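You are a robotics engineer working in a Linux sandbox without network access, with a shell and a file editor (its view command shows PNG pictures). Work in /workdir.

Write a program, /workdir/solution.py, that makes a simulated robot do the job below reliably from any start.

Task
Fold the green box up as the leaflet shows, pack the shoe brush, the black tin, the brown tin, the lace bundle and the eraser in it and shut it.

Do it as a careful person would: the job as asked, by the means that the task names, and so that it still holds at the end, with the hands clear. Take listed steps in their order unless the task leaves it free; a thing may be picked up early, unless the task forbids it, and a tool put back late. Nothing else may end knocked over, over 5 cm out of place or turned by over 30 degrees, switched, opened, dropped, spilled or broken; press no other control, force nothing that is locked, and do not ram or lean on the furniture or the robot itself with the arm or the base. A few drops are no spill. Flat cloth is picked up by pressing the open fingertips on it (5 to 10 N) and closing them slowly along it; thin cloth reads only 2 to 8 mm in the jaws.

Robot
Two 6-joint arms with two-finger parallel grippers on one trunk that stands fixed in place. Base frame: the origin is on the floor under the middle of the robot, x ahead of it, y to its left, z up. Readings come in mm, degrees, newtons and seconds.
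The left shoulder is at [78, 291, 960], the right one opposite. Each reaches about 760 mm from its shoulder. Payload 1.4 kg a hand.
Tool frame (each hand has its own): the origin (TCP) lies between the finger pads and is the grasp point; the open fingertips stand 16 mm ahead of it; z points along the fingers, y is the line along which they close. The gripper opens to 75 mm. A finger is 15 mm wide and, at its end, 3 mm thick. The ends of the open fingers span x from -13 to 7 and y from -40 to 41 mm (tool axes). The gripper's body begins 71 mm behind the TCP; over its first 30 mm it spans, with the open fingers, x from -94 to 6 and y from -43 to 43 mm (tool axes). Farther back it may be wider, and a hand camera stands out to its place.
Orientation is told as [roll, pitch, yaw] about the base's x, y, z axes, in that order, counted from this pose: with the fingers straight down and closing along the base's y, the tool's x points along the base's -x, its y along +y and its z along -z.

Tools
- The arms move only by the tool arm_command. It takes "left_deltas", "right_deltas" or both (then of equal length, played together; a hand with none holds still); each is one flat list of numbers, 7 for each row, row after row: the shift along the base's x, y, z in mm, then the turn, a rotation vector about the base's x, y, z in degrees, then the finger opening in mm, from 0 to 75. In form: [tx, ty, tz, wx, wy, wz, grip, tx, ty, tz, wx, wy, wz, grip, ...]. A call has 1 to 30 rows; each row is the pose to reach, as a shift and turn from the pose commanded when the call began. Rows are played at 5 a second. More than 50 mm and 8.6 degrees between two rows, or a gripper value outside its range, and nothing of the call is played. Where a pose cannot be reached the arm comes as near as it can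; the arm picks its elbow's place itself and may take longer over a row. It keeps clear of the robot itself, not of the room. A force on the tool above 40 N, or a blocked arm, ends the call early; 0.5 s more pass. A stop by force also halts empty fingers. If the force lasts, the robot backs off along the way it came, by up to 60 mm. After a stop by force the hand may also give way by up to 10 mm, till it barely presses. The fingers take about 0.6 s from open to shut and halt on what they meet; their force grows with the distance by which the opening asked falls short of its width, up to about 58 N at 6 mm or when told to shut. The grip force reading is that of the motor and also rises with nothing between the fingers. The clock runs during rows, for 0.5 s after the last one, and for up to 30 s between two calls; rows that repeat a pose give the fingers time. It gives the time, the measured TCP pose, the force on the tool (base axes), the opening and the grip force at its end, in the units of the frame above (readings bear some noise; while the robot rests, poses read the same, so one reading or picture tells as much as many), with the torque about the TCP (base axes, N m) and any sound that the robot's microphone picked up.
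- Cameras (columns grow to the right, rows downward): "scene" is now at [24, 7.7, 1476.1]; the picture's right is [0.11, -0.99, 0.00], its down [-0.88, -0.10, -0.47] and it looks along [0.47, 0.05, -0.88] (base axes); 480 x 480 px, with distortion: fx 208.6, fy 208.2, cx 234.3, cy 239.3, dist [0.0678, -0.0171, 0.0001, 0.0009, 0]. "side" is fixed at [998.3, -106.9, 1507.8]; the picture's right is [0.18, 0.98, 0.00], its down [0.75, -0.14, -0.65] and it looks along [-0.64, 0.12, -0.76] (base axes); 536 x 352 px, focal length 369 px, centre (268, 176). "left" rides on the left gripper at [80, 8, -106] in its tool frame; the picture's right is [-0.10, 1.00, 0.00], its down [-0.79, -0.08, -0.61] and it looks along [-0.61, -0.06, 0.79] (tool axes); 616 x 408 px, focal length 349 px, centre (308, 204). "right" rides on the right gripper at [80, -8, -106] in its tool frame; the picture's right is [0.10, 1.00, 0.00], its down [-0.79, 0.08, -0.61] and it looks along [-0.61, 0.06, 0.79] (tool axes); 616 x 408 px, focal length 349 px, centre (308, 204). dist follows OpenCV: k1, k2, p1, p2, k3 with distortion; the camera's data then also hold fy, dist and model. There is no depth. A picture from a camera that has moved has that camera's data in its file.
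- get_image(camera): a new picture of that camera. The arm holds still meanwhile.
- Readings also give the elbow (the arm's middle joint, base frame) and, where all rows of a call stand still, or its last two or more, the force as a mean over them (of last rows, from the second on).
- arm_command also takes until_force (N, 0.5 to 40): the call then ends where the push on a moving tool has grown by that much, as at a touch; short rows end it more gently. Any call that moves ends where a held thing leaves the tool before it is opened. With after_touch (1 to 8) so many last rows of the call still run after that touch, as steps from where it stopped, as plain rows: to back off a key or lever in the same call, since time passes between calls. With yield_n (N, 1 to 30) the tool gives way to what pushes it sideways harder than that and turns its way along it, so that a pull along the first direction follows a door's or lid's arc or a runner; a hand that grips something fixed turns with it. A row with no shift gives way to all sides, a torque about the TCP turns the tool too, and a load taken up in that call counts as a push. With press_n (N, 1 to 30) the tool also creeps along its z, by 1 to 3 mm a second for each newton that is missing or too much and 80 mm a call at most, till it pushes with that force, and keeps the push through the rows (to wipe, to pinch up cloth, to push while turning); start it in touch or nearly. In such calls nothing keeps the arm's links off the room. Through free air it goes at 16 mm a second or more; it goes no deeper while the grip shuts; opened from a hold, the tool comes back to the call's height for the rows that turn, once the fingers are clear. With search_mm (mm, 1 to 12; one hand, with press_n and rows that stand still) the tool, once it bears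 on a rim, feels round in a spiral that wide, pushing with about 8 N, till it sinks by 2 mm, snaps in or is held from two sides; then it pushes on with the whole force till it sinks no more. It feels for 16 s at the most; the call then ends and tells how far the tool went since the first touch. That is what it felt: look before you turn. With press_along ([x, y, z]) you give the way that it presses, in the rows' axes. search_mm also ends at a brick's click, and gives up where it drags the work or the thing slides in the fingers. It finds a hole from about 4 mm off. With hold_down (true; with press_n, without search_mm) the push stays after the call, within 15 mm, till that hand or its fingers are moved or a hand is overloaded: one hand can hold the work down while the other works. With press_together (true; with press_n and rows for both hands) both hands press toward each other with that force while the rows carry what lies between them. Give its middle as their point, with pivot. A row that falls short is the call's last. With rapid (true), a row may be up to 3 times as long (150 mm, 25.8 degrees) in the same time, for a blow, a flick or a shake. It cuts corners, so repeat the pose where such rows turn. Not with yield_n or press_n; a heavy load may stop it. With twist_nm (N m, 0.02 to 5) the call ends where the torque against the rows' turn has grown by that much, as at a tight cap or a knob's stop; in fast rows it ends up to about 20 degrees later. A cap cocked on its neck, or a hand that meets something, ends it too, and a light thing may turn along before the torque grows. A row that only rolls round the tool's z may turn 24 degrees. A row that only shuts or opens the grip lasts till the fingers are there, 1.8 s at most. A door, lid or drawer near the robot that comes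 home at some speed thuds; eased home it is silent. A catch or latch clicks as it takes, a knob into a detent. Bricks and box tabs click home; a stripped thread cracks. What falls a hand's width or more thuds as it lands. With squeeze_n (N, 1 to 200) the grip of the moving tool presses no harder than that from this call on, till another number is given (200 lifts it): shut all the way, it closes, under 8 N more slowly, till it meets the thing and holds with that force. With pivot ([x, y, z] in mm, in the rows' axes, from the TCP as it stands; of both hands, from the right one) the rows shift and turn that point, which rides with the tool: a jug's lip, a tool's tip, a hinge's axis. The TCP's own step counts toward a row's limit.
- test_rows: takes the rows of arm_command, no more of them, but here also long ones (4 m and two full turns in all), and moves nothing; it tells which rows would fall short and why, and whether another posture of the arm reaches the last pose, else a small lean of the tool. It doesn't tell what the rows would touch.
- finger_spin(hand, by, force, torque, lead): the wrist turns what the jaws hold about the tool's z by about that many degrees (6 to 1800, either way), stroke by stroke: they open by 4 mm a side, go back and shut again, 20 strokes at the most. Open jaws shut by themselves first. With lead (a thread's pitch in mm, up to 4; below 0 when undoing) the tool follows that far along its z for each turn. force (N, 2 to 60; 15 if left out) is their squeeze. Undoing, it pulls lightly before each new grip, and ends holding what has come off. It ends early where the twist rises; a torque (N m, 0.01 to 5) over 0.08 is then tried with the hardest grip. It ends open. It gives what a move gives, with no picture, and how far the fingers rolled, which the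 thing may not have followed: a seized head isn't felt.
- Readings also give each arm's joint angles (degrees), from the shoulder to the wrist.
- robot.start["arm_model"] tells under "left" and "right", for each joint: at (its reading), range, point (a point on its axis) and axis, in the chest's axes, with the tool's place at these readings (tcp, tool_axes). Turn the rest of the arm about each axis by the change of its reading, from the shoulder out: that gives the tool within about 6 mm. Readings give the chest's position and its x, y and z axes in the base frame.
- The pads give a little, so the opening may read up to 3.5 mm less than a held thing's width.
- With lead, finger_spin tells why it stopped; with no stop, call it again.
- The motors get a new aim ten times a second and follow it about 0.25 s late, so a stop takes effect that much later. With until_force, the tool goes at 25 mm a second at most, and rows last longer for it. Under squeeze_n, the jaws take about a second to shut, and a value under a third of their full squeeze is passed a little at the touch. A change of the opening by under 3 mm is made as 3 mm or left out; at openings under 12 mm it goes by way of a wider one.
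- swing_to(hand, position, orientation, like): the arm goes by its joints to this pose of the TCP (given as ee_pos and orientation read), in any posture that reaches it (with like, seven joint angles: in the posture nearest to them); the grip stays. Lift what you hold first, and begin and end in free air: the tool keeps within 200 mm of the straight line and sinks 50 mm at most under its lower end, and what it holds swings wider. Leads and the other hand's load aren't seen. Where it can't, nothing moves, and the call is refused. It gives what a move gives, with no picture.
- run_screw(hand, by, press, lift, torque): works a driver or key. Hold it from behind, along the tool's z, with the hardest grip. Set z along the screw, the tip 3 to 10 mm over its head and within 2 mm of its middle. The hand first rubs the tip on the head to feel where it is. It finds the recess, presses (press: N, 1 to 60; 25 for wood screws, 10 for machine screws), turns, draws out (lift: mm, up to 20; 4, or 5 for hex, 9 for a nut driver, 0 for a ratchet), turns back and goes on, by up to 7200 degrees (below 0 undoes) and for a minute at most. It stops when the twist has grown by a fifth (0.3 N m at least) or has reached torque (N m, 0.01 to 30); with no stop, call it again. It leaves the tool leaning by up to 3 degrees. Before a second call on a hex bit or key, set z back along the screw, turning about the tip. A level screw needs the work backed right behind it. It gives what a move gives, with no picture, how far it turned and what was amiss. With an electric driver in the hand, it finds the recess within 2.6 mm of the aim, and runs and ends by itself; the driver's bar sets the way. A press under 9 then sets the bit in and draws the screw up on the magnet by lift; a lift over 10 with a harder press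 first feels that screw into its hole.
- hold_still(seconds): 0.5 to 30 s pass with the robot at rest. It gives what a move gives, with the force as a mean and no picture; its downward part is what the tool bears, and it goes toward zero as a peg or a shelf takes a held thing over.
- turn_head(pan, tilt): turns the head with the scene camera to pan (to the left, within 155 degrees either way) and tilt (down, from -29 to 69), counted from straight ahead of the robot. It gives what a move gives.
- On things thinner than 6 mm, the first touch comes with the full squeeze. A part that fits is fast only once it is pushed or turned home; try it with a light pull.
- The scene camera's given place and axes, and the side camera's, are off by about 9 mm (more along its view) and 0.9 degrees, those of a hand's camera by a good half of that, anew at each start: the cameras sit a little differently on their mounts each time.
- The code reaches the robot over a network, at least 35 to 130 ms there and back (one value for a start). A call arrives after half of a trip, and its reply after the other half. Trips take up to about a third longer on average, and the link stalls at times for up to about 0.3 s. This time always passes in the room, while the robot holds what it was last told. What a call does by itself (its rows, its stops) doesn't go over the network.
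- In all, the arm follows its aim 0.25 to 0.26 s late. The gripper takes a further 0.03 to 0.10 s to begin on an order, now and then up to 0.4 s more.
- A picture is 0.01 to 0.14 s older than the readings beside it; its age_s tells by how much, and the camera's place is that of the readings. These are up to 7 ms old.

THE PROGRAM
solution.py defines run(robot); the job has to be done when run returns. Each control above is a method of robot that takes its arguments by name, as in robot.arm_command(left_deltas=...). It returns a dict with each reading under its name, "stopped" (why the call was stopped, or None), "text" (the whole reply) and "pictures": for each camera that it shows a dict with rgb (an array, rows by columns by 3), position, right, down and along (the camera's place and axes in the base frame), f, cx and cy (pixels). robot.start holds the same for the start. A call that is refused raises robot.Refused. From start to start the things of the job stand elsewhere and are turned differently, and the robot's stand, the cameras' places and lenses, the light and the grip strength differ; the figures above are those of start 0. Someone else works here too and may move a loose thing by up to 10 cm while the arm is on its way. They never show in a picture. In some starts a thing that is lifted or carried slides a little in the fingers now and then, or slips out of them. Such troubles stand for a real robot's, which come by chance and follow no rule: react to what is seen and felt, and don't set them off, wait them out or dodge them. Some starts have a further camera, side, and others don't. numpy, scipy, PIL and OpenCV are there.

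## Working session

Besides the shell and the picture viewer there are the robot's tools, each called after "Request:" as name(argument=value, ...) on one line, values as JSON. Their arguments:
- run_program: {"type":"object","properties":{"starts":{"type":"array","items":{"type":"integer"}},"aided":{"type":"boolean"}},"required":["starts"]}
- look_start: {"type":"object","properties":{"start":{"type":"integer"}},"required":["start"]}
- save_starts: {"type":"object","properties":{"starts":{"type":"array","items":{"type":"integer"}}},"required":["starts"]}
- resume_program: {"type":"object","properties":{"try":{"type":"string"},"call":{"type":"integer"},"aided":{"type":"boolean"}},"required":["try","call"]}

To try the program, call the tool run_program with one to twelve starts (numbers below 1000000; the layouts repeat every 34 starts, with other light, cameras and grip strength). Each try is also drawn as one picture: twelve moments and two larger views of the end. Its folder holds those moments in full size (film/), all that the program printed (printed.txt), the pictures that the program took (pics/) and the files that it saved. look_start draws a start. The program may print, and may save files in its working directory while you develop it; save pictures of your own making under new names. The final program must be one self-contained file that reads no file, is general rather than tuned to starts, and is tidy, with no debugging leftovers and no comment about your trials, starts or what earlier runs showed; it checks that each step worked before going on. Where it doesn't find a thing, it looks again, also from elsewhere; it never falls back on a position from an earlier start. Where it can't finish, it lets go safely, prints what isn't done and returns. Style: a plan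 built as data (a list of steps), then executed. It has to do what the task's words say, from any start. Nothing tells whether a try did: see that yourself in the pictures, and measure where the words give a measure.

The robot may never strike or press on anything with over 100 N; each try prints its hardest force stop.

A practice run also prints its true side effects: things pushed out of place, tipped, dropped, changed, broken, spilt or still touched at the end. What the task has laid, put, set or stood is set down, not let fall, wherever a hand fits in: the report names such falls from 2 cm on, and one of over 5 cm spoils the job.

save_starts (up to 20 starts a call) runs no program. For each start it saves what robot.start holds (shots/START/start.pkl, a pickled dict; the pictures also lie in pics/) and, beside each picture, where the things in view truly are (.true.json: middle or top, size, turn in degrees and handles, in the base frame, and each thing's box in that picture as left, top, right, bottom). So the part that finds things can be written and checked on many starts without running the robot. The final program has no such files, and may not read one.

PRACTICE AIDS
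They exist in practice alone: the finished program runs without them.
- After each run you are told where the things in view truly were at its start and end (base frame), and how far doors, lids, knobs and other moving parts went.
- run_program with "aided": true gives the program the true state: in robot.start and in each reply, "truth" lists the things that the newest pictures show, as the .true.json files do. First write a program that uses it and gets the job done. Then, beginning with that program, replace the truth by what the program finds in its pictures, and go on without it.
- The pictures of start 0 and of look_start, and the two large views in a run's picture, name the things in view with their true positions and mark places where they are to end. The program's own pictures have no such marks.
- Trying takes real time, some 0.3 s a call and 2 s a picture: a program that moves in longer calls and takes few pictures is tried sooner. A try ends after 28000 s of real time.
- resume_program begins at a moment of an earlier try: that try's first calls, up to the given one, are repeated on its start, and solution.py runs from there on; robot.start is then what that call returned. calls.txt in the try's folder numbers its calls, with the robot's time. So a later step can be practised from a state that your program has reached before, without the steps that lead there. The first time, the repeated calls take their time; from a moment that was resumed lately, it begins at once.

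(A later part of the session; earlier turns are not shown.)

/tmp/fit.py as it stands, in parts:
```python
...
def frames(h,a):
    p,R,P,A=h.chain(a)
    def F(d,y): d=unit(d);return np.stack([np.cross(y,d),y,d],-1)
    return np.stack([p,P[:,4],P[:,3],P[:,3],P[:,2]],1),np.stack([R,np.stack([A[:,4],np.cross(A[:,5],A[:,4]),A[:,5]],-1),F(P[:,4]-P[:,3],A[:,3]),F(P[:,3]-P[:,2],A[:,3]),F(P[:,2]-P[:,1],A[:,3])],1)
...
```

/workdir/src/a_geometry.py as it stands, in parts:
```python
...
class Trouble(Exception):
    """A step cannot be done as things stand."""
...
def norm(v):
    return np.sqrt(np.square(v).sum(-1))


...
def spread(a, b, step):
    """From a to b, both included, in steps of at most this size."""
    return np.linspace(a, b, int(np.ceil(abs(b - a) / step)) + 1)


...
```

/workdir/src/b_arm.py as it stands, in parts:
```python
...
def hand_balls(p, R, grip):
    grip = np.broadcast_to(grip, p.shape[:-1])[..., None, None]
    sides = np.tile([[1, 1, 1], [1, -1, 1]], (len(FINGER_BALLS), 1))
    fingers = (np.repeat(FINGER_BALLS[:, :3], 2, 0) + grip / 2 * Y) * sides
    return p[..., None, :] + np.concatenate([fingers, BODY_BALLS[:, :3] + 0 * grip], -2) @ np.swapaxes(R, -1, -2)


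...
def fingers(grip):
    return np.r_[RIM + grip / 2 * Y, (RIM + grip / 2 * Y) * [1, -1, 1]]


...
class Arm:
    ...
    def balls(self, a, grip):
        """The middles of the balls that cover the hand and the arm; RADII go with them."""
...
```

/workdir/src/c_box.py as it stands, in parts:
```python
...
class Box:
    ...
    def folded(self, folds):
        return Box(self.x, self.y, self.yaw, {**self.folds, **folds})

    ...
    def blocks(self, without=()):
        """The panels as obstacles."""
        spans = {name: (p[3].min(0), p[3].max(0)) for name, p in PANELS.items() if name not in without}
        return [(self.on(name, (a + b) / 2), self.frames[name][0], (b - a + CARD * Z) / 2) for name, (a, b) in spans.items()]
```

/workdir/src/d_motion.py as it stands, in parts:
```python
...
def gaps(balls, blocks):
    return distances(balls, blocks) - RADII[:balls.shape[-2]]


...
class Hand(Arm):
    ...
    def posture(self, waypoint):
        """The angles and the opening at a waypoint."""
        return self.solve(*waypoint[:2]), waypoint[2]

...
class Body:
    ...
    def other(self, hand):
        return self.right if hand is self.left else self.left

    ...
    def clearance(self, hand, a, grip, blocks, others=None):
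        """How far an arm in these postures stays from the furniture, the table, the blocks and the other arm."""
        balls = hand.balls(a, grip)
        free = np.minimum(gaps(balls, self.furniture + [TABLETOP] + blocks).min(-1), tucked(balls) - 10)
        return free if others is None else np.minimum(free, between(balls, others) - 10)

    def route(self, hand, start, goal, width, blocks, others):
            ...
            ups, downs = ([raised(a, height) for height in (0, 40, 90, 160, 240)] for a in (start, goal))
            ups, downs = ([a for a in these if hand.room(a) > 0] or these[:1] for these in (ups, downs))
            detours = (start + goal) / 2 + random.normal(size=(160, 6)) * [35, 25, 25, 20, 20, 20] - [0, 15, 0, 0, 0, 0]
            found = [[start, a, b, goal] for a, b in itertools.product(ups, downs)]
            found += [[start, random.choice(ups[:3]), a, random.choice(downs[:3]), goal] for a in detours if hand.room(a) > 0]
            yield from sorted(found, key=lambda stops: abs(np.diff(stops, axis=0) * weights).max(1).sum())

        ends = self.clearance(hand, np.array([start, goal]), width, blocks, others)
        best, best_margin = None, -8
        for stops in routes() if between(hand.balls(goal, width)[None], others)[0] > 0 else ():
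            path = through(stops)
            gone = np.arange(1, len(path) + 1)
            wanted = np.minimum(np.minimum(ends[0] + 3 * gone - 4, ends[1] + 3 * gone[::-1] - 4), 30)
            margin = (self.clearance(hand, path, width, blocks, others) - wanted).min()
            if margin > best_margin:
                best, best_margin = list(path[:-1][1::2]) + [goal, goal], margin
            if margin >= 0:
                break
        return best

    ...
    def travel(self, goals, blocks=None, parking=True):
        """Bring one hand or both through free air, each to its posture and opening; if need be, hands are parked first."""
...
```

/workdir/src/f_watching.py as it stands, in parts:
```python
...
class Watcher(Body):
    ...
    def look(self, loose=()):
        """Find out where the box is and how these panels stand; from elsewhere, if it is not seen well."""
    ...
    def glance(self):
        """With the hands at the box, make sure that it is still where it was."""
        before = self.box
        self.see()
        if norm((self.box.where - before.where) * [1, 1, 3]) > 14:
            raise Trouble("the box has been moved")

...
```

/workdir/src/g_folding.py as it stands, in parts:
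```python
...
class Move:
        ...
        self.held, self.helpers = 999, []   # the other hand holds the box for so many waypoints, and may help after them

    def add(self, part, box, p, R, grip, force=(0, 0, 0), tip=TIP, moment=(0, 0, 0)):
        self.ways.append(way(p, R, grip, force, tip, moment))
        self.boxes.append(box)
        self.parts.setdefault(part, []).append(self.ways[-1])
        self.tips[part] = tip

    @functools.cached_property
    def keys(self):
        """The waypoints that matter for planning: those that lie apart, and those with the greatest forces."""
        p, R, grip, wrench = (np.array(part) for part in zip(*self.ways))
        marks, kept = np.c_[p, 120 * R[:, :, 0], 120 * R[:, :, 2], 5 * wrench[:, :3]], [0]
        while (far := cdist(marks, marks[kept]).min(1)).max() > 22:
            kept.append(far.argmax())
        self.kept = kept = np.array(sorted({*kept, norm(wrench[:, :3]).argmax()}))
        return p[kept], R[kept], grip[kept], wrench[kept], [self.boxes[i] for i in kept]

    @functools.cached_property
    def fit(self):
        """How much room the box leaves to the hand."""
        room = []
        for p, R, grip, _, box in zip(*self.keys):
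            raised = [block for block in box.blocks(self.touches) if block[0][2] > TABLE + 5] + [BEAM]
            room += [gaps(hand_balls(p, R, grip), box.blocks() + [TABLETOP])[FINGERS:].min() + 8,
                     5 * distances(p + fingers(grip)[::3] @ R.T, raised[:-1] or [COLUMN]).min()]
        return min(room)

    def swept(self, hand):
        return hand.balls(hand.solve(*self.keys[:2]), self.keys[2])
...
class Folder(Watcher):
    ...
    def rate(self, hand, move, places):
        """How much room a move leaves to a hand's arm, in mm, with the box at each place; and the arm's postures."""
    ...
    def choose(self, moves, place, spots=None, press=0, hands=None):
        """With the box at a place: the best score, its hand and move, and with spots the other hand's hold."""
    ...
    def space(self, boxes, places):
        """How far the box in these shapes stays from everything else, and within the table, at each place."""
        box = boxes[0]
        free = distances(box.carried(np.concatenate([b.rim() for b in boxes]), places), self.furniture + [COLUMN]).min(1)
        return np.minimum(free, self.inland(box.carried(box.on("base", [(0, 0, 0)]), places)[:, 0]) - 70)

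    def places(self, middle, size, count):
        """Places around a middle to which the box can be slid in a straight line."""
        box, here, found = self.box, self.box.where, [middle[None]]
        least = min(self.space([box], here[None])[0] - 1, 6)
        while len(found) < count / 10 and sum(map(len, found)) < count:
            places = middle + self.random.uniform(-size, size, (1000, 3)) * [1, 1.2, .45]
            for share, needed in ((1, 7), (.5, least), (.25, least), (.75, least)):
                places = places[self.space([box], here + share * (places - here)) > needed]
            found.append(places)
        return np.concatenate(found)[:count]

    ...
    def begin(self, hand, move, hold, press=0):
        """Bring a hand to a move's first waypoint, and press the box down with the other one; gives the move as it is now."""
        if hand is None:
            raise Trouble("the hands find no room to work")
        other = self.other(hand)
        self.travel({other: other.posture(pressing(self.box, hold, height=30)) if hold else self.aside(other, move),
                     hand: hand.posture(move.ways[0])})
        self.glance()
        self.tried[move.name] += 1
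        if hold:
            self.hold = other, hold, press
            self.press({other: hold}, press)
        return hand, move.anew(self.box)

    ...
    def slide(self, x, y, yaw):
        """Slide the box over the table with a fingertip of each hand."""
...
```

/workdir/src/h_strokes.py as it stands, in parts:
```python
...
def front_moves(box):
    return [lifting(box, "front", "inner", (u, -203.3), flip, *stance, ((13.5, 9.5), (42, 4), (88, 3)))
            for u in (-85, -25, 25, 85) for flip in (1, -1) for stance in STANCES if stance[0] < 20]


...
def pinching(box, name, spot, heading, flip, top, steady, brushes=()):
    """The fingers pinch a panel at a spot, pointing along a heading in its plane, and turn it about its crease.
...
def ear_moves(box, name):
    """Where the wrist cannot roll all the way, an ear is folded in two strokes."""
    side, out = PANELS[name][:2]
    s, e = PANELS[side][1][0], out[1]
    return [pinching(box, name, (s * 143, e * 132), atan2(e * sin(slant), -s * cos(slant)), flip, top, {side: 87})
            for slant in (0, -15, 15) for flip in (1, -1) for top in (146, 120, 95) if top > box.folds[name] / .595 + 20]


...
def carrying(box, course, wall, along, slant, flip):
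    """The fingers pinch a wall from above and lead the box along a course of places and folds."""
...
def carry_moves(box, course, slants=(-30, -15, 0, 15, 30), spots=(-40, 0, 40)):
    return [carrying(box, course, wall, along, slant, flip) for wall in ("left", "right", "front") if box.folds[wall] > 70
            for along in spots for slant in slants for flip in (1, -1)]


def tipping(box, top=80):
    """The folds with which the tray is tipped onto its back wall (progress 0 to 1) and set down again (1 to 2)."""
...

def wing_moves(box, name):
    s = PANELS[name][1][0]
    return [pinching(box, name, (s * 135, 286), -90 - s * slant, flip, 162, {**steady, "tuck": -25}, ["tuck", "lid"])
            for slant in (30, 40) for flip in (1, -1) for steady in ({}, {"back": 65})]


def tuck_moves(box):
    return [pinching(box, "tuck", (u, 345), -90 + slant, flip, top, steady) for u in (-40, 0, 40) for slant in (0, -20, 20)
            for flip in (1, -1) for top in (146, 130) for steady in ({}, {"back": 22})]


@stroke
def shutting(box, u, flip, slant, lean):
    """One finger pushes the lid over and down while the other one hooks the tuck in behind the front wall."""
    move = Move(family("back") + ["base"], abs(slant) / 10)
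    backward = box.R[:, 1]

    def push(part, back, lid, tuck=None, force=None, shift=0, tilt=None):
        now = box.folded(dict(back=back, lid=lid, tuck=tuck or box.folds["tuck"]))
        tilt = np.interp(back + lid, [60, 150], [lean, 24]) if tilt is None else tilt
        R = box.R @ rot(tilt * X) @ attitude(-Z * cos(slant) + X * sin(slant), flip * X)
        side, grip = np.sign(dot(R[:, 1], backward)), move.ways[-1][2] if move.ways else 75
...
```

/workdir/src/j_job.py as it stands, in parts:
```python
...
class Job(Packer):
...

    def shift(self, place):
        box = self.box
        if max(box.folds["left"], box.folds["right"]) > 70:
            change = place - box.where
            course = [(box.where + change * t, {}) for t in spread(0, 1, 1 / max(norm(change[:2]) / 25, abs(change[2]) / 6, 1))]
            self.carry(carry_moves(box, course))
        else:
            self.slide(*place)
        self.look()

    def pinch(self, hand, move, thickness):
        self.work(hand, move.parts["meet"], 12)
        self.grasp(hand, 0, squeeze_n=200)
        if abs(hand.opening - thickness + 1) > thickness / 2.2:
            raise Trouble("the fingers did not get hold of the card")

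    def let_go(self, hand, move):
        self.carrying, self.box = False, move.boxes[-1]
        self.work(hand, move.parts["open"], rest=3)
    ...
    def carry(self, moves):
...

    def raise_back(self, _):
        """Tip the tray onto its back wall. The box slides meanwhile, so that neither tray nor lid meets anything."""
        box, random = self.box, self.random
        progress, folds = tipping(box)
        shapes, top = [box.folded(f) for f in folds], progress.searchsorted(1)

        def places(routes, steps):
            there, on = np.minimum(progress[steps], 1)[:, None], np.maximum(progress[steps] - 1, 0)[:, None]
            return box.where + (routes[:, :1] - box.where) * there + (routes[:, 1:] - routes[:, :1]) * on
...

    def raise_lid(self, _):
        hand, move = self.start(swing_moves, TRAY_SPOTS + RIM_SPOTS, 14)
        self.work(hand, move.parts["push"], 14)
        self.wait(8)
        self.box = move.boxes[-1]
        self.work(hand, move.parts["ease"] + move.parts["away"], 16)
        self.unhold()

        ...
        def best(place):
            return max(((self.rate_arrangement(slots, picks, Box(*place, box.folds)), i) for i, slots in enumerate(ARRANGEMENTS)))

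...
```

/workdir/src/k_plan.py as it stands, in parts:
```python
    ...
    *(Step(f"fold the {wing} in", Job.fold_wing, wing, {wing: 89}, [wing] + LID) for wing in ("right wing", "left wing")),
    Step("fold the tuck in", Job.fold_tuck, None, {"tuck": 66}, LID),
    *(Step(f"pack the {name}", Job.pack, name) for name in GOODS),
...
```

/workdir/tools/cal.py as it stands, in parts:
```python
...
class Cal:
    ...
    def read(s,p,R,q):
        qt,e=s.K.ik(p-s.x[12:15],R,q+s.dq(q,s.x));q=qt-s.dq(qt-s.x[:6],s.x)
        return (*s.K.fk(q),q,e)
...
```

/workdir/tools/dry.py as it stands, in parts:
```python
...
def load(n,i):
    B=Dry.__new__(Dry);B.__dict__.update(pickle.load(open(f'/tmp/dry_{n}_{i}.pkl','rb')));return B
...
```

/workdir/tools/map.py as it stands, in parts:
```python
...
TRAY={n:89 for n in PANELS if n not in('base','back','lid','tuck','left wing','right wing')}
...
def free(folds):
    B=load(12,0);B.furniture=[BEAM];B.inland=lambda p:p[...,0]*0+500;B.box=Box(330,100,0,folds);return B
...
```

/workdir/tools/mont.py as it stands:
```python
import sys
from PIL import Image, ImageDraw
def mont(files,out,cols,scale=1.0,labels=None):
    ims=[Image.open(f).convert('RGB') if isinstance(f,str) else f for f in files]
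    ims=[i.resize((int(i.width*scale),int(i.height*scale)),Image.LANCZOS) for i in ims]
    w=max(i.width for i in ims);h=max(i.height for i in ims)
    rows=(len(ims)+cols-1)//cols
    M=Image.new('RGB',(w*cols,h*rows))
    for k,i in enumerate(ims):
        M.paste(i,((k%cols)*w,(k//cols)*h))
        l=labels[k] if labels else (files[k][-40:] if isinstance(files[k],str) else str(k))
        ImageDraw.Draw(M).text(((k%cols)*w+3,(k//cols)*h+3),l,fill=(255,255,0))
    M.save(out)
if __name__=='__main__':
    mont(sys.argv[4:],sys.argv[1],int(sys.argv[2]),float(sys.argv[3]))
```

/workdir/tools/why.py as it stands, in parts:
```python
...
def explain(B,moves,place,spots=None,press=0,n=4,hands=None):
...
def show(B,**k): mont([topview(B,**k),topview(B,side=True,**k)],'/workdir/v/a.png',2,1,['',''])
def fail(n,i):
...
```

View /workdir/runs/066_start12/film.png

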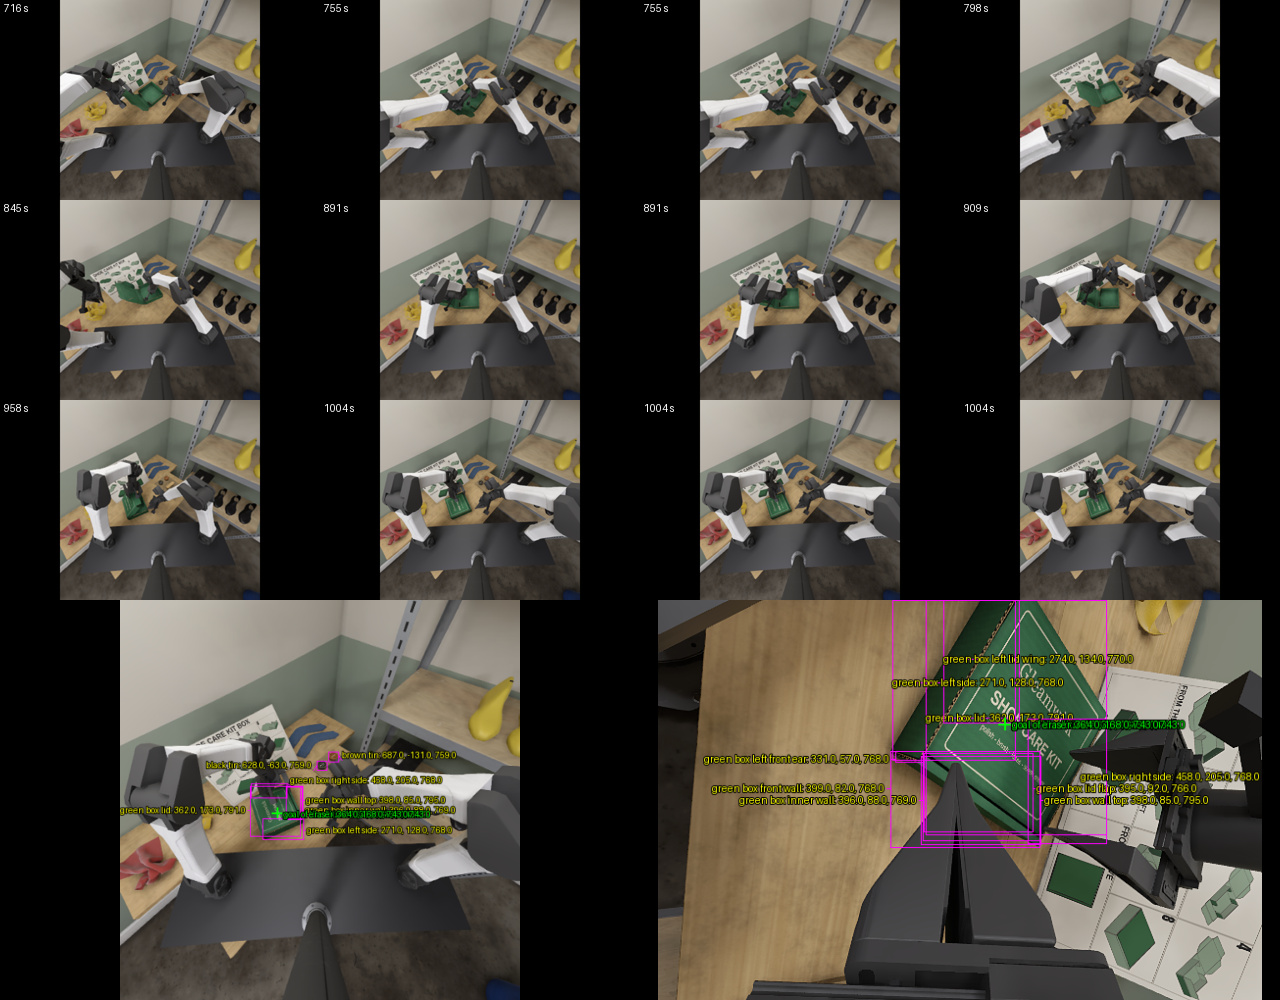

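```bash
cd /workdir; cat > /tmp/t.py <<'E'
from map import *
import collections
name=sys.argv[1];s=PANELS[name][1][0]
def qmap(B,M,yaws=range(-50,111,20),xs=(440,380,320,260),ys=(260,180,100,20)):
    P=np.array([(x,y,a) for x in xs for a in yaws for y in ys],float)
    r=np.array([[B.rate(h,m,P)[0] for m in M] for h in B.hands]);best=r.max(1);C=collections.Counter()
    print('    '+'|'.join(f'{a:^{3*len(ys)}}' for a in yaws));k=0
    for x in xs:
        row=[]
        for a in yaws:
            t=''
            for y in ys:
                h=best[:,k].argmax();t+=f'{"lr"[h]}{min(best[h,k],29):<2.0f}' if best[h,k]>3 else ' . '
                if best[h,k]>8: m=M[r[h,:,k].argmax()];C[m.tag]+=1
                k+=1
            row.append(t)
        print(x,'|'.join(row))
    print(C.most_common(9))
for w0,top in((0,162),(0,100),(58,162)):
    B=free({**TRAY,'back':45,'lid':27,name:w0});M=[]
    for v in(286,250):
      for slant in(0,15,30,40,50,65):
        for flip in(1,-1):
          for back in(45,65,85):
            m=pinching(B.box,name,(s*135,v),-90-s*slant,flip,top,{'back':back,'tuck':-25*(top>140)},['tuck','lid']);m.cost=0;m.tag=(v,slant,flip,back)
            if m.fit>5: M.append(m)
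    print(w0,top,len(M),sorted({(m.tag[:3],round(m.fit)) for m in M if m.tag[3]==45}) if top>140 and w0 else '');qmap(B,M)
E
(./py /tmp/t.py "left wing" > /tmp/d0.txt 2>&1 &) ; ./py /tmp/t.py "right wing"; sleep 3; cat /tmp/d0.txt
```

```text
0 162 39 
        -50     |    -30     |    -10     |     10     |     30     |     50     |     70     |     90     |    110     
440  .  .  .  . | .  .  .  . | .  .  .  . | .  .  .  . | .  . l13l16| . l16l16l16|l16l16l16l16|l16l16l16l15|l16l15 . r16
380  .  .  .  . | .  .  .  . | .  .  .  . | .  .  .  . | . l4 l16l16|l7 l16l16l16|l16l16l16l16|l16l15l16l5 | .  .  .  . 
320  .  .  .  . | .  .  .  . | .  .  .  . | .  . l11l7 | . l16l16l16|l16l16l16l16|l16l13l13l16| .  .  .  . | .  .  .  . 
260  .  .  .  . | .  .  .  . | .  .  . l8 | . l9 l16l16|l11l16l16l16|l16l15l10l15|l4  .  .  . | .  .  .  . | .  .  .  . 
[((286, 0, -1, 65), 35), ((286, 0, -1, 85), 8), ((286, 15, -1, 65), 6), ((286, 15, -1, 45), 1), ((286, 30, -1, 45), 1)]
0 100 62 
        -50     |    -30     |    -10     |     10     |     30     |     50     |     70     |     90     |    110     
440  .  .  .  . | .  .  .  . | .  .  .  . | .  .  .  . | . l13l29l29|l29l29l29l29|l29l29l29l29|l29l29l29l29|l29l28l6 r29
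380  .  .  .  . | .  .  .  . | .  .  .  . | .  . l7 l16|l7 l29l29l29|l29l29l29l29|l29l29l29l29|l21l21l21l11| .  .  .  . 
320  .  .  .  . | .  .  .  . | .  .  .  . |l6 l10l29l29|l22l29l29l29|l29l29l29l29|l25l11l16l22| .  .  .  . | .  .  .  . 
260  .  .  .  . | .  .  .  . | . l7 l11l21|l7 l27l29l29|l28l29l29l29|l29l23l18l29|l4  .  .  . | .  .  .  . | .  .  .  . 
[((286, 0, -1, 45), 49), ((250, 15, -1, 65), 8), ((250, 30, -1, 45), 4), ((286, 15, -1, 45), 1)]
58 162 39 [((250, 65, -1), 7), ((286, 0, -1), 16), ((286, 0, 1), 14), ((286, 15, -1), 15), ((286, 15, 1), 16), ((286, 30, -1), 15), ((286, 30, 1), 15), ((286, 40, -1), 14), ((286, 40, 1), 15), ((286, 50, -1), 11), ((286, 50, 1), 15), ((286, 65, -1), 7), ((286, 65, 1), 11)]
        -50     |    -30     |    -10     |     10     |     30     |     50     |     70     |     90     |    110     
440  .  .  .  . | .  .  .  . | .  .  .  . | .  .  .  . | .  . l13l16| . l16l16l16|l16l16l16l16|l16l16l16l16|l16l16l16l16
380  .  .  . r11| .  .  .  . | .  .  .  . | . l14 .  . |l7 l4 l16l16|l10l16l16l16|l16l16l16l16|l15l15l16l16|l11l16l16r16
320  .  .  . r11| .  .  .  . | .  . l14 . |l12l14l11l7 |l14l16l16l16|l16l16l16l16|l16l11l13l16|l7  . l13l13| . l12l12r12
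260  .  . r7 r15| .  . r11r11| . l14l14l8 |l14l14l16l16|l15l16l16l16|l16l16l9 l15|l12 .  . l12| .  . l10l12| .  . l8  . 
[((286, 0, -1, 65), 47), ((286, 0, 1, 65), 7), ((286, 15, -1, 65), 7), ((286, 0, -1, 85), 7), ((286, 65, 1, 85), 2), ((286, 30, -1, 45), 2), ((286, 15, -1, 45), 2), ((286, 65, 1, 65), 2), ((286, 15, 1, 45), 2)]
0 162 39 
        -50     |    -30     |    -10     |     10     |     30     |     50     |     70     |     90     |    110     
440  .  .  .  . | .  .  .  . | .  .  .  . | .  .  .  . | . l4 l16l16|l15l16l16l16|l16l16l16l16|l16l16l16 . |l16r7 r16r16
380  .  .  .  . | .  .  .  . |l3  .  .  . | .  .  . l15| .  .  .  . | .  .  .  . | .  .  .  . |l16l16l9  . |l16l5 r15r16
320  .  .  .  . | . l10 .  . |l14 .  .  . | .  .  .  . | .  .  .  . | .  .  .  . | .  .  .  . | .  .  .  . |l16l16r15r16
260  .  . l11 . | . l13 .  . |l6  .  .  . | .  .  .  . | .  .  .  . | .  .  .  . | .  .  .  . | .  .  .  . | .  .  .  . 
[((286, 0, 1, 65), 20), ((286, 15, -1, 45), 4), ((286, 0, 1, 45), 2), ((286, 15, 1, 45), 2), ((286, 0, 1, 85), 2), ((286, 15, 1, 65), 1)]
0 100 62 
        -50     |    -30     |    -10     |     10     |     30     |     50     |     70     |     90     |    110     
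440  . l29l29l29|l29l29l29l29|l29l29l29l25|l29l25l8  . |l7 l8 r29l29|l21l27l27l27|l29l29l29l29|l29l29l29r27|l29l29r29r29
380  . l29l29l29|l29l29l29l29|l29l29l25l25|l11 .  . l21| .  .  .  . | .  .  .  . | .  .  .  . |l21l21l18l7 |l29l29r29r29
320  . l29l29l29|l25l29l29l29|l21l8 l8 l5 | .  .  .  . | .  .  .  . | .  .  .  . | .  .  .  . | .  .  .  . |l22l17r17r22
260  . l23l29l29|l16l16l8 l8 |l6  .  .  . | .  .  .  . | .  .  .  . | .  .  .  . | .  .  .  . | .  .  .  . | .  .  .  . 
[((286, 0, 1, 45), 20), ((286, 30, -1, 45), 18), ((286, 15, -1, 45), 6), ((286, 40, -1, 45), 4), ((286, 0, -1, 45), 4), ((286, 15, 1, 45), 4), ((250, 15, 1, 65), 4), ((250, 50, -1, 45), 3), ((286, 50, -1, 45), 3)]
58 162 39 [((250, 65, 1), 7), ((286, 0, -1), 14), ((286, 0, 1), 16), ((286, 15, -1), 16), ((286, 15, 1), 15), ((286, 30, -1), 15), ((286, 30, 1), 15), ((286, 40, -1), 15), ((286, 40, 1), 14), ((286, 50, -1), 15), ((286, 50, 1), 11), ((286, 65, -1), 11), ((286, 65, 1), 7)]
        -50     |    -30     |    -10     |     10     |     30     |     50     |     70     |     90     |    110     
440  .  .  .  . | .  .  .  . | .  .  . l10| . l15l16l16|l16l16l16l16|l16l16l16l16|l16l16l16l16|l16l16l16r16|l16r16r16r16
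380 l15 .  .  . | .  .  . r11|l3  . l9 l16| . l15l16l16|l15l16l16l16|l15l15l16l16|l12l16l16l16|l16l16r16r16|l16r16r16r16
320 l15 .  .  . |l4 l10 . r11|l14 . l15l16|l3 l11l12l12| . l9 l12l12| . l6 l12l12|l5 l12l12l12|l13l13r13r13|l16l16r16r16
260 l16l13l11 . |l16l14 . l15|l7  . l9 r12| .  . l6 l12| .  . l5 l12| . l5 l12l12|l3 l12l12 . |l12l12l12r12|l12l12r12r12
[((286, 0, 1, 65), 57), ((286, 0, 1, 45), 8), ((286, 15, 1, 65), 6), ((286, 15, -1, 45), 6), ((286, 15, 1, 45), 5), ((286, 0, 1, 85), 4), ((286, 0, -1, 65), 3), ((286, 30, -1, 65), 2), ((286, 65, -1, 85), 2)]
```

```bash
cd /workdir; cat > /tmp/t.py <<'E'
from map import *
name='right wing';s=1
B=free({**TRAY,'back':45,'lid':27,name:58})
for spot in((135,286),(137,290),(137,270)):
  for flip in(1,-1):
    o=[]
    for slant in(-15,0,10,20,30,40,50,65,80):
        m=pinching(B.box,name,spot,-90-s*slant,flip,159,{},['tuck','lid']);i=len(m.parts['near'])+2+len(m.parts['fold'])-1
        p,R,g,_=m.ways[i];b=m.boxes[i];A,t=b.frames['lid']
        F=fingers(3.);F=np.concatenate([F+(F[::-1]-F)*0]+[F*[k,1,1] for k in(.2,.4,.6,.8)])
        q=(p+F@R.T-t)@A;ins=(abs(q[:,0])<97)&(q[:,1]<317.5);bl=(hand_balls(p,R,3.)[FINGERS:]-t)@A
        o.append(f'{slant}:{q[ins,2].min()-1.5:.1f}/{gaps(hand_balls(p,R,3.),[b.blocks()[5]])[FINGERS:].min():.0f}')
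    print(spot,flip,*o)
E
./py /tmp/t.py
```

```text
(135, 286) 1 -15:-8.5/44 0:-7.8/48 10:-5.5/47 20:-2.2/45 30:0.5/40 40:2.7/33 50:4.7/24 65:5.1/11 80:5.4/6
(135, 286) -1 -15:-6.7/48 0:-3.3/47 10:-1.0/37 20:0.9/25 30:2.6/18 40:4.1/19 50:4.9/11 65:5.0/6 80:5.3/8
(137, 290) 1 -15:-8.1/47 0:-7.5/51 10:-3.7/51 20:-0.6/49 30:1.6/44 40:3.6/37 50:5.4/28 65:5.8/14 80:6.1/7
(137, 290) -1 -15:-4.9/51 0:-1.3/51 10:0.8/40 20:2.1/29 30:3.8/20 40:5.3/19 50:5.6/14 65:5.7/7 80:6.1/8
(137, 270) 1 -15:-24.5/29 0:-8.7/32 10:-8.3/31 20:-4.8/29 30:-1.1/24 40:2.2/17 50:4.9/10 65:4.7/3 80:6.1/7
(137, 270) -1 -15:-14.4/32 0:-8.6/31 10:-5.7/24 20:-3.2/17 30:-1.0/14 40:1.0/7 50:3.1/3 65:5.7/7 80:6.1/8
```

```bash
cd /workdir; cat >> tools/map.py <<'E'
def qmap(B,M,yaws=range(-50,111,20),xs=(440,380,320,260),ys=(260,180,100,20)):
    P=np.array([(x,y,a) for x in xs for a in yaws for y in ys],float)
    r=np.array([[B.rate(h,m,P)[0] for m in M] for h in B.hands]);best=r.max(1);C=collections.Counter()
    print('    '+'|'.join(f'{a:^{3*len(ys)}}' for a in yaws));k=0
    for x in xs:
        row=[]
        for a in yaws:
            t=''
            for y in ys:
                h=best[:,k].argmax();t+=f'{"lr"[h]}{min(best[h,k],29):<2.0f}' if best[h,k]>3 else ' . '
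                if best[h,k]>8: m=M[r[h,:,k].argmax()];C[m.tag]+=1
                k+=1
            row.append(t)
        print(x,'|'.join(row))
    print(C.most_common(12))
E
cat > /tmp/t.py <<'E'
from map import *
for wings,top in((94,130),(94,110),(0,130)):
    B=free({**TRAY,'back':45,'lid':27,'left wing':wings,'right wing':wings});M=[]
    for u,slant in[(u,s) for u in(-40,0,40) for s in(0,20,-20,40,-40)]+[(k*u,-k*s) for k in(1,-1) for u,s in((-40,55),(0,55),(65,55),(72,70),(72,90))]:
        for flip in(1,-1):
          for back,lid in((45,27),(25,20),(10,12)):
            m=pinching(B.box,'tuck',(u,345),-90+slant,flip,top,{'back':back,'lid':lid});m.cost=(45-back)/10;m.tag=(u,slant,flip,back)
            if m.fit>5: M.append(m)
    print(wings,top,len(M));qmap(B,M)
E
./py /tmp/t.py > /tmp/d0.txt 2>&1 &
cat > /tmp/t2.py <<'E'
from why import *
B,L=fail(24,3)
l=L[0];G=l['goals']
print(B.box.where,[(h.name,g[0].round(),h.target.round()) for h,g in G.items()])
show(B,balls=[h.balls(*g) for h,g in G.items()])
E
./py /tmp/t2.py; wait; cat /tmp/d0.txt
```

```text
['l15', 'l14', '>29,29,-15', 'l30', 'l10'] the hands find no clear way travel:232<begin:242<begin:25<start:22<fold:88<fold_ear:101
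[342.1 281.9  64.7] [('right', array([ 72., -16.,  23.,  43.,  -8., -21.]), array([ 54., -64.,  64.,  67.,  16., -32.])), ('left', array([-24., -65.,  94.,  61.,  -1., 111.]), array([   7., -100.,   99.,   90.,    0.,   67.]))]
94 130 66
        -50     |    -30     |    -10     |     10     |     30     |     50     |     70     |     90     |    110     
440  . l10l14l14|l13l26l26l28|l26l26l26l28|l28l26l26l13|l14 .  .  . | .  . r8 r8 | . r19r19r19|r14r14r14 . | .  .  . l19
380  . l13l26l26|l15l26l26l28|l26l28l26l28|l28l10l5  . | .  .  .  . | . r9  .  . | .  .  .  . | .  .  .  . | .  .  .  . 
320  . l13l26l26|l18l26l26l28|l4 l28l26l21|l22l5  .  . | .  .  .  . | .  .  .  . | .  .  .  . | .  .  .  . | .  .  .  . 
260  . l16l26l26|l4 l7 l28l26|l5 l20l5  . | .  .  .  . | .  .  .  . | .  .  .  . | .  .  .  . | .  .  .  . | .  .  .  . 
[((0, 40, -1, 10), 21), ((0, 40, -1, 25), 7), ((0, 55, -1, 25), 6), ((0, 55, -1, 10), 4), ((40, 20, -1, 25), 4), ((0, 20, -1, 25), 3), ((40, 20, -1, 10), 3), ((-40, 20, -1, 10), 2), ((0, -40, 1, 25), 1), ((-40, 20, -1, 25), 1), ((0, 55, -1, 45), 1), ((0, 20, -1, 10), 1)]
94 110 72
        -50     |    -30     |    -10     |     10     |     30     |     50     |     70     |     90     |    110     
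440  . l10l28l28|l28l28l28l29|l28l28l28l28|l28l28l28l28|l27l16l4 r29| .  . r29r29|r29r29r29r25|r29r25r16r16| . l11l19l19
380  . l28l28l28|l28l28l28l28|l28l28l28l28|l28l28l16l13|l19l6  . r12| . r23r29r20|r29r29r29r16|r29r29r19 . | .  .  . l6 
320 l4 l28l28l28|l28l28l28l28|l26l28l28l25|l28l28 .  . |l17 .  . r6 | . r5 r24r16|r25r25r24r15|r27r26r14 . |r6  .  .  . 
260 l4 l26l28l28|l24l26l28l28|l26l28l28l6 |l17l12 .  . | .  .  .  . | .  .  . r4 | .  . r8  . |r8 r8 r8  . |r13r6  .  . 
[((0, 55, -1, 45), 16), ((-40, 40, -1, 25), 14), ((0, 55, -1, 25), 11), ((0, 40, -1, 45), 9), ((40, 20, -1, 25), 8), ((-40, 20, -1, 25), 7), ((0, 40, -1, 25), 7), ((0, 20, -1, 25), 6), ((40, 40, -1, 45), 4), ((-40, 40, -1, 45), 3), ((0, 40, -1, 10), 3), ((0, -40, 1, 25), 2)]
0 130 96
        -50     |    -30     |    -10     |     10     |     30     |     50     |     70     |     90     |    110     
440  . l26l26l26|l26l26l26l28|l26l26l26l28|l28l26l26l12|l19l8  . r8 |r6  . r8 r19|r5 r19r19r19|r19r19r14r8 | .  .  . l19
380  . l26l26l26|l26l26l26l28|l26l28l26l28|l28l18l18l6 | .  .  .  . | . r9  .  . | .  .  .  . | .  .  .  . |r5  .  .  . 
320 l6 l18l26l26|l18l26l26l28|l18l28l26l21|l22l5  .  . | .  .  .  . | .  .  .  . | .  .  .  . | .  .  .  . | .  .  .  . 
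260 l6 l18l26l26|l18l15l28l26|l5 l20l5  . | .  .  .  . | .  .  .  . | .  .  .  . | .  .  .  . | .  .  .  . | .  .  .  . 
[((0, 40, -1, 10), 10), ((-40, 40, -1, 10), 9), ((40, 40, -1, 10), 7), ((0, 40, -1, 25), 5), ((-65, 55, -1, 10), 4), ((40, 20, -1, 25), 4), ((0, 20, -1, 25), 3), ((-72, 70, -1, 10), 2), ((-40, 20, -1, 10), 2), ((40, 40, -1, 25), 2), ((-65, 55, -1, 25), 2), ((40, 20, -1, 10), 2)]
```

View /workdir/v/a.png

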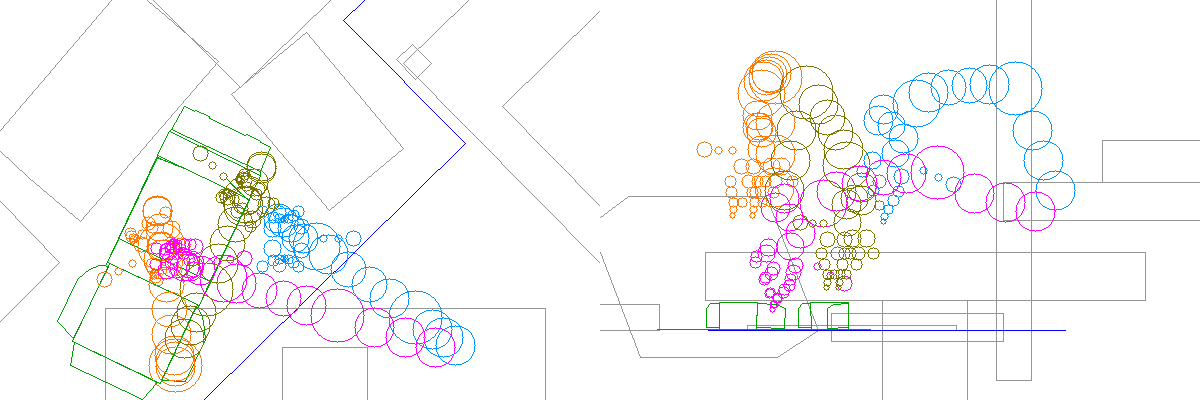

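```bash
cd /workdir; python3 - <<'E'
s=open('src/d_motion.py').read()
s=s.replace("best, best_margin = None, -8","best, best_margin = None, -99")
s=s.replace('''            margin = (self.clearance(hand, path, width, blocks, others) - wanted).min()
            if margin > best_margin:
''','''            free = self.clearance(hand, path, width, blocks, others)
            margin = (free - wanted).min()
            if margin > best_margin and (free > np.minimum(wanted, 8) - 4).all():
''')
open('src/d_motion.py','w').write(s)

s=open('src/g_folding.py').read()
s=s.replace('''        other = self.other(hand)
        self.travel({other: other.posture(pressing''','''        other = self.other(hand)
        self.tried[move.name] += 1
        self.travel({other: other.posture(pressing''')
s=s.replace('''        self.glance()
        self.tried[move.name] += 1
''','''        self.glance()
''')
s=s.replace("* [1, 1.2, .45]","* [1, 1.2, .55]")
open('src/g_folding.py','w').write(s)

s=open('src/h_strokes.py').read()
i=s.index('def wing_moves');j=s.index('@stroke\ndef shutting')
s=s[:i]+'''def wing_moves(box, name):
    """Near the end of the fold only slanted fingers have room between the wing and the lid."""
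    s = PANELS[name][1][0]
    return [pinching(box, name, (s * 136, 289), -90 - s * slant, flip, top, {**steady, "tuck": -25 * (top > 140)}, ["tuck", "lid"])
            for top, flip, slants in ((162, -s, (8, 20, 35, 60)), (162, s, (24, 40, 60)), (100, -s, (0, 30, 50)), (100, s, (0, 20)))
            for slant in slants for steady in ({}, {"back": 65}, {"back": 85}) if top > box.folds[name] / .595 + 20]


def tuck_moves(box):
    return [pinching(box, "tuck", (side * u, 345), side * slant - 90, flip, top, steady) for flip in (1, -1) for side in (1, -1)
            for u, slant in ((-40, 40), (0, 40), (0, 15), (40, 20)) for top in (146, 130, 116) for steady in ({}, {"back": 24})]


'''+s[j:]
open('src/h_strokes.py','w').write(s)

s=open('src/j_job.py').read()
i=s.index('    def shift(');j=s.index('    def pinch(')
s=s[:i]+'''    def shift(self, place):
        """Slide the flat blank to a place, or lead it there by a wall, with a new grip whenever the wrist runs out."""
        if max(self.box.folds["left"], self.box.folds["right"]) < 70:
            self.slide(*place)
            return self.look()
        for _ in range(4):
            here = self.box.where
            for share in (1, .6, .35):
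                change = share * (place - here)
                moves = carry_moves(self.box, [(here + change * t, {}) for t in spread(0, 1, 25 / max(norm(change * [1, 1, 4]), 25))])
                if self.choose(moves, here)[0] > 8:
                    break
            self.carry(moves)
            self.look()
            if share == 1:
                return

'''+s[j:]
i=s.index('    def raise_back(');j=s.index('    def raise_lid(')
s=s[:i]+'''    def tipping_plan(self, starts):
        """The best score, course and move for tipping the tray from one of these places.

        A course gives the box's place at the start, when it is tipped and at the end: it slides meanwhile, so that
        neither the tray nor the lid nor the hand meets anything.
        """
        box, random = self.box, self.random
        progress, folds = tipping(box)
        shapes = [box.folded(f) for f in folds]

        def places(courses, steps):
            return interp1d(range(3), courses, axis=1)(progress[steps])

        def clear(courses):
            free = 25 - norm(np.diff(courses, axis=1, prepend=box.where + 0 * courses[:, :1]) * [1, 1, 2]).sum(1) / 100
            for k in range(len(shapes) - 1, -1 if len(starts) > 1 else 2, -1):
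                good = free > 0
                free[good] = np.minimum(free[good], 3 * self.space([shapes[k]], places(courses[good], k)))
            return free

        def rate(courses, hand, move):
            scores = self.rate(hand, move, places(courses, np.clip(move.kept - 3, 0, len(shapes) - 1)))[0]
            return np.minimum(scores * .6 ** self.tried[move.name], clear(courses) if len(courses) < 99 else room)

        legs = random.normal(size=(5000, 3, 3)) * [60, 80, 35] * random.uniform(size=(5000, 3, 1)) * [[0], [2], [1.5]]
        courses = random.choice(starts, 5000)[:, None] + np.cumsum(legs, 1)
        room = clear(courses)
        courses, room = (part[np.argsort(-np.minimum(room, 12), kind="stable")[:250]] for part in (courses, room))
        moves = carry_moves(box, [(box.where, f) for f in folds], range(-45, 46, 15), (-60, -35, 0, 35, 60))
        rated = [(rate(courses, hand, move), hand, move) for move in moves for hand in self.hands]
        found = []
        for scores, hand, move in sorted(rated, key=lambda r: -r[0].max())[:6]:
            course = courses[scores.argmax()]
            for size in (25, 20, 14, 10, 6, 4):
                near = np.r_[[course], course + size * random.normal(size=(50, 3, 3)) * [1, 1, .4] * [[len(starts) > 1], [1], [1]]]
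                scores = rate(near, hand, move)
                course = near[scores.argmax()]
            found.append((scores.max(), list(zip(places(course[None], slice(None))[0], folds)), move))
        return max(found, key=lambda plan: plan[0])

    def raise_back(self, _):
        """Tip the tray onto its back wall, after shifting it if there is too little room for that where it stands."""
        score, course, move = self.tipping_plan(self.box.where[None])
        if score < 10:
            better, elsewhere, _ = plan = self.tipping_plan(self.places(self.box.where, 190, 400))
            if better > score + 3:
                self.shift(elsewhere[0][0])
                score, course, move = plan
        if score <= 0:
            raise Trouble("the hands find no room to tip the tray")
        self.carry([carrying(self.box, course, *move.arguments[1:])])

'''+s[j:]
open('src/j_job.py','w').write(s)
s=open('src/k_plan.py').read()
s=s.replace('{"tuck": 66}','{"tuck": 62}')
open('src/k_plan.py','w').write(s)
E
(./py tools/dry.py 24 8 0 12 5 6 > /tmp/d0.txt 2>&1 &) ; timeout 570 ./py tools/dry.py 10 29 11 2 3 33 > /tmp/d1.txt 2>&1; cat /tmp/d0.txt /tmp/d1.txt
```

```text
24) 0: l29 | 1: >-56,4,24 l30 r11 (14)| 2: >53,8,22 l30 l19 >10,13,-7 l30 l18 l13 | 3: l16 l15 >15,37,-13 l30 l10 FAIL the hands find no clear way [330. 289.  66.] cpu 31 rows 1311
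8) 0: >-7,-34,31 l26 (10)| 1: >12,19,-4 l30 r14 (15)| 2: l7 >73,53,-12 l30 l15 (11)| 3: >-3,10,8 l30 l8 >-1,-13,-4 l30 l8 (11)| 4: >8,5,-4 l30 l18 | 5: -0 FAIL the hands find no room to work [338. 282.  52.] cpu 58 rows 1541
0) 0: l29 | 1: >48,-68,28 l30 r19 (13)| 2: l19 l19 | 3: r30 | 4: l23 >-22,11,-40 l30 l24 | 5: r29 | 6: r23 | 7: >-4,-29,-57 l30 l24 (9)| 10) 0: >-57,-35,-8 l12 (15)| 1: >42,9,21 l30 r11 (13)| 2: -0 FAIL the hands find no room to work [302.  98.  48.] cpu 33 rows 585
29) 0: l14 | 1: >-3,11,28 l30 r13 (13)| 2: l7 >68,39,-13 l30 l15 (11)| 3: >0,5,6 l30 l8 >-6,-6,1 l30 l8 FAIL the hands find no clear way [329. 278.  60.] cpu 36 rows 1123
11) 0: l28 | 1: >-28,-10,0 l30 r18 (17)| 2: l17 >56,11,-7 l30 l22 l19 | 3: l14 l16 | 4: >-3,-12,-40 l30 l24 l20 | 5: r16 | 6: r15 | 7: >57,-77,-19 l30 l19 >2,104,84 l30 r22 (16)| Traceback (most recent call last):
  File "/workdir/tools/dry.py", line 44, in <module>
    for n in sys.argv[1:]: print(n,end=') ');go(int(n),save=True)
                                             ~~^^^^^^^^^^^^^^^^^^
  File "/workdir/tools/dry.py", line 36, in go
    if not done(B,st): st.action(B,st.thing);B.look(st.loose)
                       ~~~~~~~~~^^^^^^^^^^^^
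  File "/workdir/src/j_job.py", line 189, in raise_back
    score, course, move = self.tipping_plan(self.box.where[None])
                          ~~~~~~~~~~~~~~~~~^^^^^^^^^^^^^^^^^^^^^^
  File "/workdir/src/j_job.py", line 176, in tipping_plan
    rated = [(rate(courses, hand, move), hand, move) for move in moves for hand in self.hands]
              ~~~~^^^^^^^^^^^^^^^^^^^^^
  File "/workdir/src/j_job.py", line 168, in rate
    scores = self.rate(hand, move, places(courses, np.clip(move.kept - 3, 0, len(shapes) - 1)))[0]
                                                           ^^^^^^^^^
AttributeError: 'Move' object has no attribute 'kept'. Did you mean: 'swept'?
```

```bash
cd /workdir; python3 - <<'E'
s=open('src/g_folding.py').read()
i=s.index('    @functools.cached_property\n    def keys');j=s.index('    @functools.cached_property\n    def fit')
s=s[:i]+'''    @functools.cached_property
    def kept(self):
        """The waypoints that matter for planning: those that lie apart, and the one with the greatest force."""
        p, R, _, wrench = (np.array(part) for part in zip(*self.ways))
        marks, kept = np.c_[p, 120 * R[:, :, 0], 120 * R[:, :, 2], 5 * wrench[:, :3]], [0]
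        while (far := cdist(marks, marks[kept]).min(1)).max() > 22:
            kept.append(far.argmax())
        return np.array(sorted({*kept, norm(wrench[:, :3]).argmax()}))

    @functools.cached_property
    def keys(self):
        return *(np.array(part)[self.kept] for part in zip(*self.ways)), [self.boxes[i] for i in self.kept]

'''+s[j:]
open('src/g_folding.py','w').write(s)
E
cat > /tmp/t.py <<'E'
from why import *
for n,i in((24,3),(29,3),(8,3),(10,2),(8,2),(0,2)):
    B=load(n,i);name=PLAN[i].thing;sp=[(u, v, CARD) for u in (-50, 0, 50) for v in (0, 50, 118, 190)];print(n,name,B.box.where.round())
    for h in B.hands: explain(B,ear_moves(B.box,name),B.box.where,sp,14,2,[h])
B=load(8,5);print(B.box.where.round())
for h in B.hands: explain(B,front_moves(B.box),B.box.where,FRONT_SPOTS,18,2,[h])
E
./py /tmp/t.py
```

```text
24 left front ear [315. 252.  79.]
l ['left front ear', [-143.0, -132.0], np.float64(-0.0), 1, 95, {'left': 87}] 22  J6 holds 99 [0. 0.] room 26 twist 66 apart [27, 32, 32]
l ['left front ear', [-143.0, -132.0], np.float64(-14.999999999999998), 1, 95, {'left': 87}] 21  J6 holds 99 [ 0. 50.] room 11 twist 66 apart [23, 24, 24]
r ['left front ear', [-143.0, -132.0], np.float64(-14.999999999999998), -1, 146, {'left': 87}] -171 room=-171 raim=-170 fit=0 J6 
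r ['left front ear', [-143.0, -132.0], np.float64(-14.999999999999998), -1, 120, {'left': 87}] -172 room=-167 raim=-167 fit=6 J6 
29 left front ear [336. 279.  51.]
l ['left front ear', [-143.0, -132.0], np.float64(-14.999999999999998), 1, 95, {'left': 87}] 54  J6 holds 36 [-50.   0.] room 3 twist 66 apart [0, -6, -6]
l ['left front ear', [-143.0, -132.0], np.float64(-0.0), 1, 120, {'left': 87}] 43  J6 holds 34 [-50.  50.] room 3 twist 67 apart [7, 13, 13]
8 left front ear [336. 280.  52.]
l ['left front ear', [-143.0, -132.0], np.float64(-14.999999999999998), 1, 95, {'left': 87}] 53  J6 holds 31 [-50.   0.] room 3 twist 66 apart [1, -4, -4]
l ['left front ear', [-143.0, -132.0], np.float64(-0.0), 1, 120, {'left': 87}] 42  J6 holds 30 [-50.  50.] room 14 twist 67 apart [11, 5, 5]
10 right front ear [302.  98.  48.]
l ['right front ear', [143.0, -132.0], np.float64(-180.0), -1, 95, {'right': 87}] -5 furn=6 J4 holds 594 [-50.   0.] room 29 twist 66 apart [26, 48, 48]
l ['right front ear', [143.0, -132.0], np.float64(-165.00000000000003), -1, 95, {'right': 87}] -13 furn=-3 J6 
8 right front ear [262. 226.  65.]
l ['right front ear', [143.0, -132.0], np.float64(-180.0), -1, 95, {'right': 87}] 32  J6 holds 67 [-50.   0.] room 19 twist 66 apart [18, 31, 31]
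l ['right front ear', [143.0, -132.0], np.float64(165.00000000000003), -1, 95, {'right': 87}] 22  J4 holds 67 [-50.   0.] room 19 twist 66 apart [4, 25, 25]
0 right front ear [382. 160.  65.]
l ['right front ear', [143.0, -132.0], np.float64(-165.00000000000003), -1, 95, {'right': 87}] 25  J6 holds 504 [-50.  50.] room 30 twist 66 apart [59, 101, 101]
l ['right front ear', [143.0, -132.0], np.float64(-165.00000000000003), -1, 120, {'right': 87}] -51 room=-45 raim=-45 J6 
[338. 282.  52.]
l ['front', 'inner', [85.0, -203.3], -1, 0, 20] 7 furn=13 J4 holds 4 [-60. -40.] room 8 twist -63 apart [12, 20, 31]
l ['front', 'inner', [85.0, -203.3], -1, 15, 20] 2 furn=13 J4 holds 4 [-60. -40.] room 8 twist -63 apart [-5, 31, 35]
r ['front', 'inner', [-85.0, -203.3], -1, 0, 20] -36 room=-29 raim=-30 furn=-16 J4 
r ['front', 'inner', [-85.0, -203.3], 1, 12, 0] -172 room=-168 raim=-166 furn=-16 J6 
```

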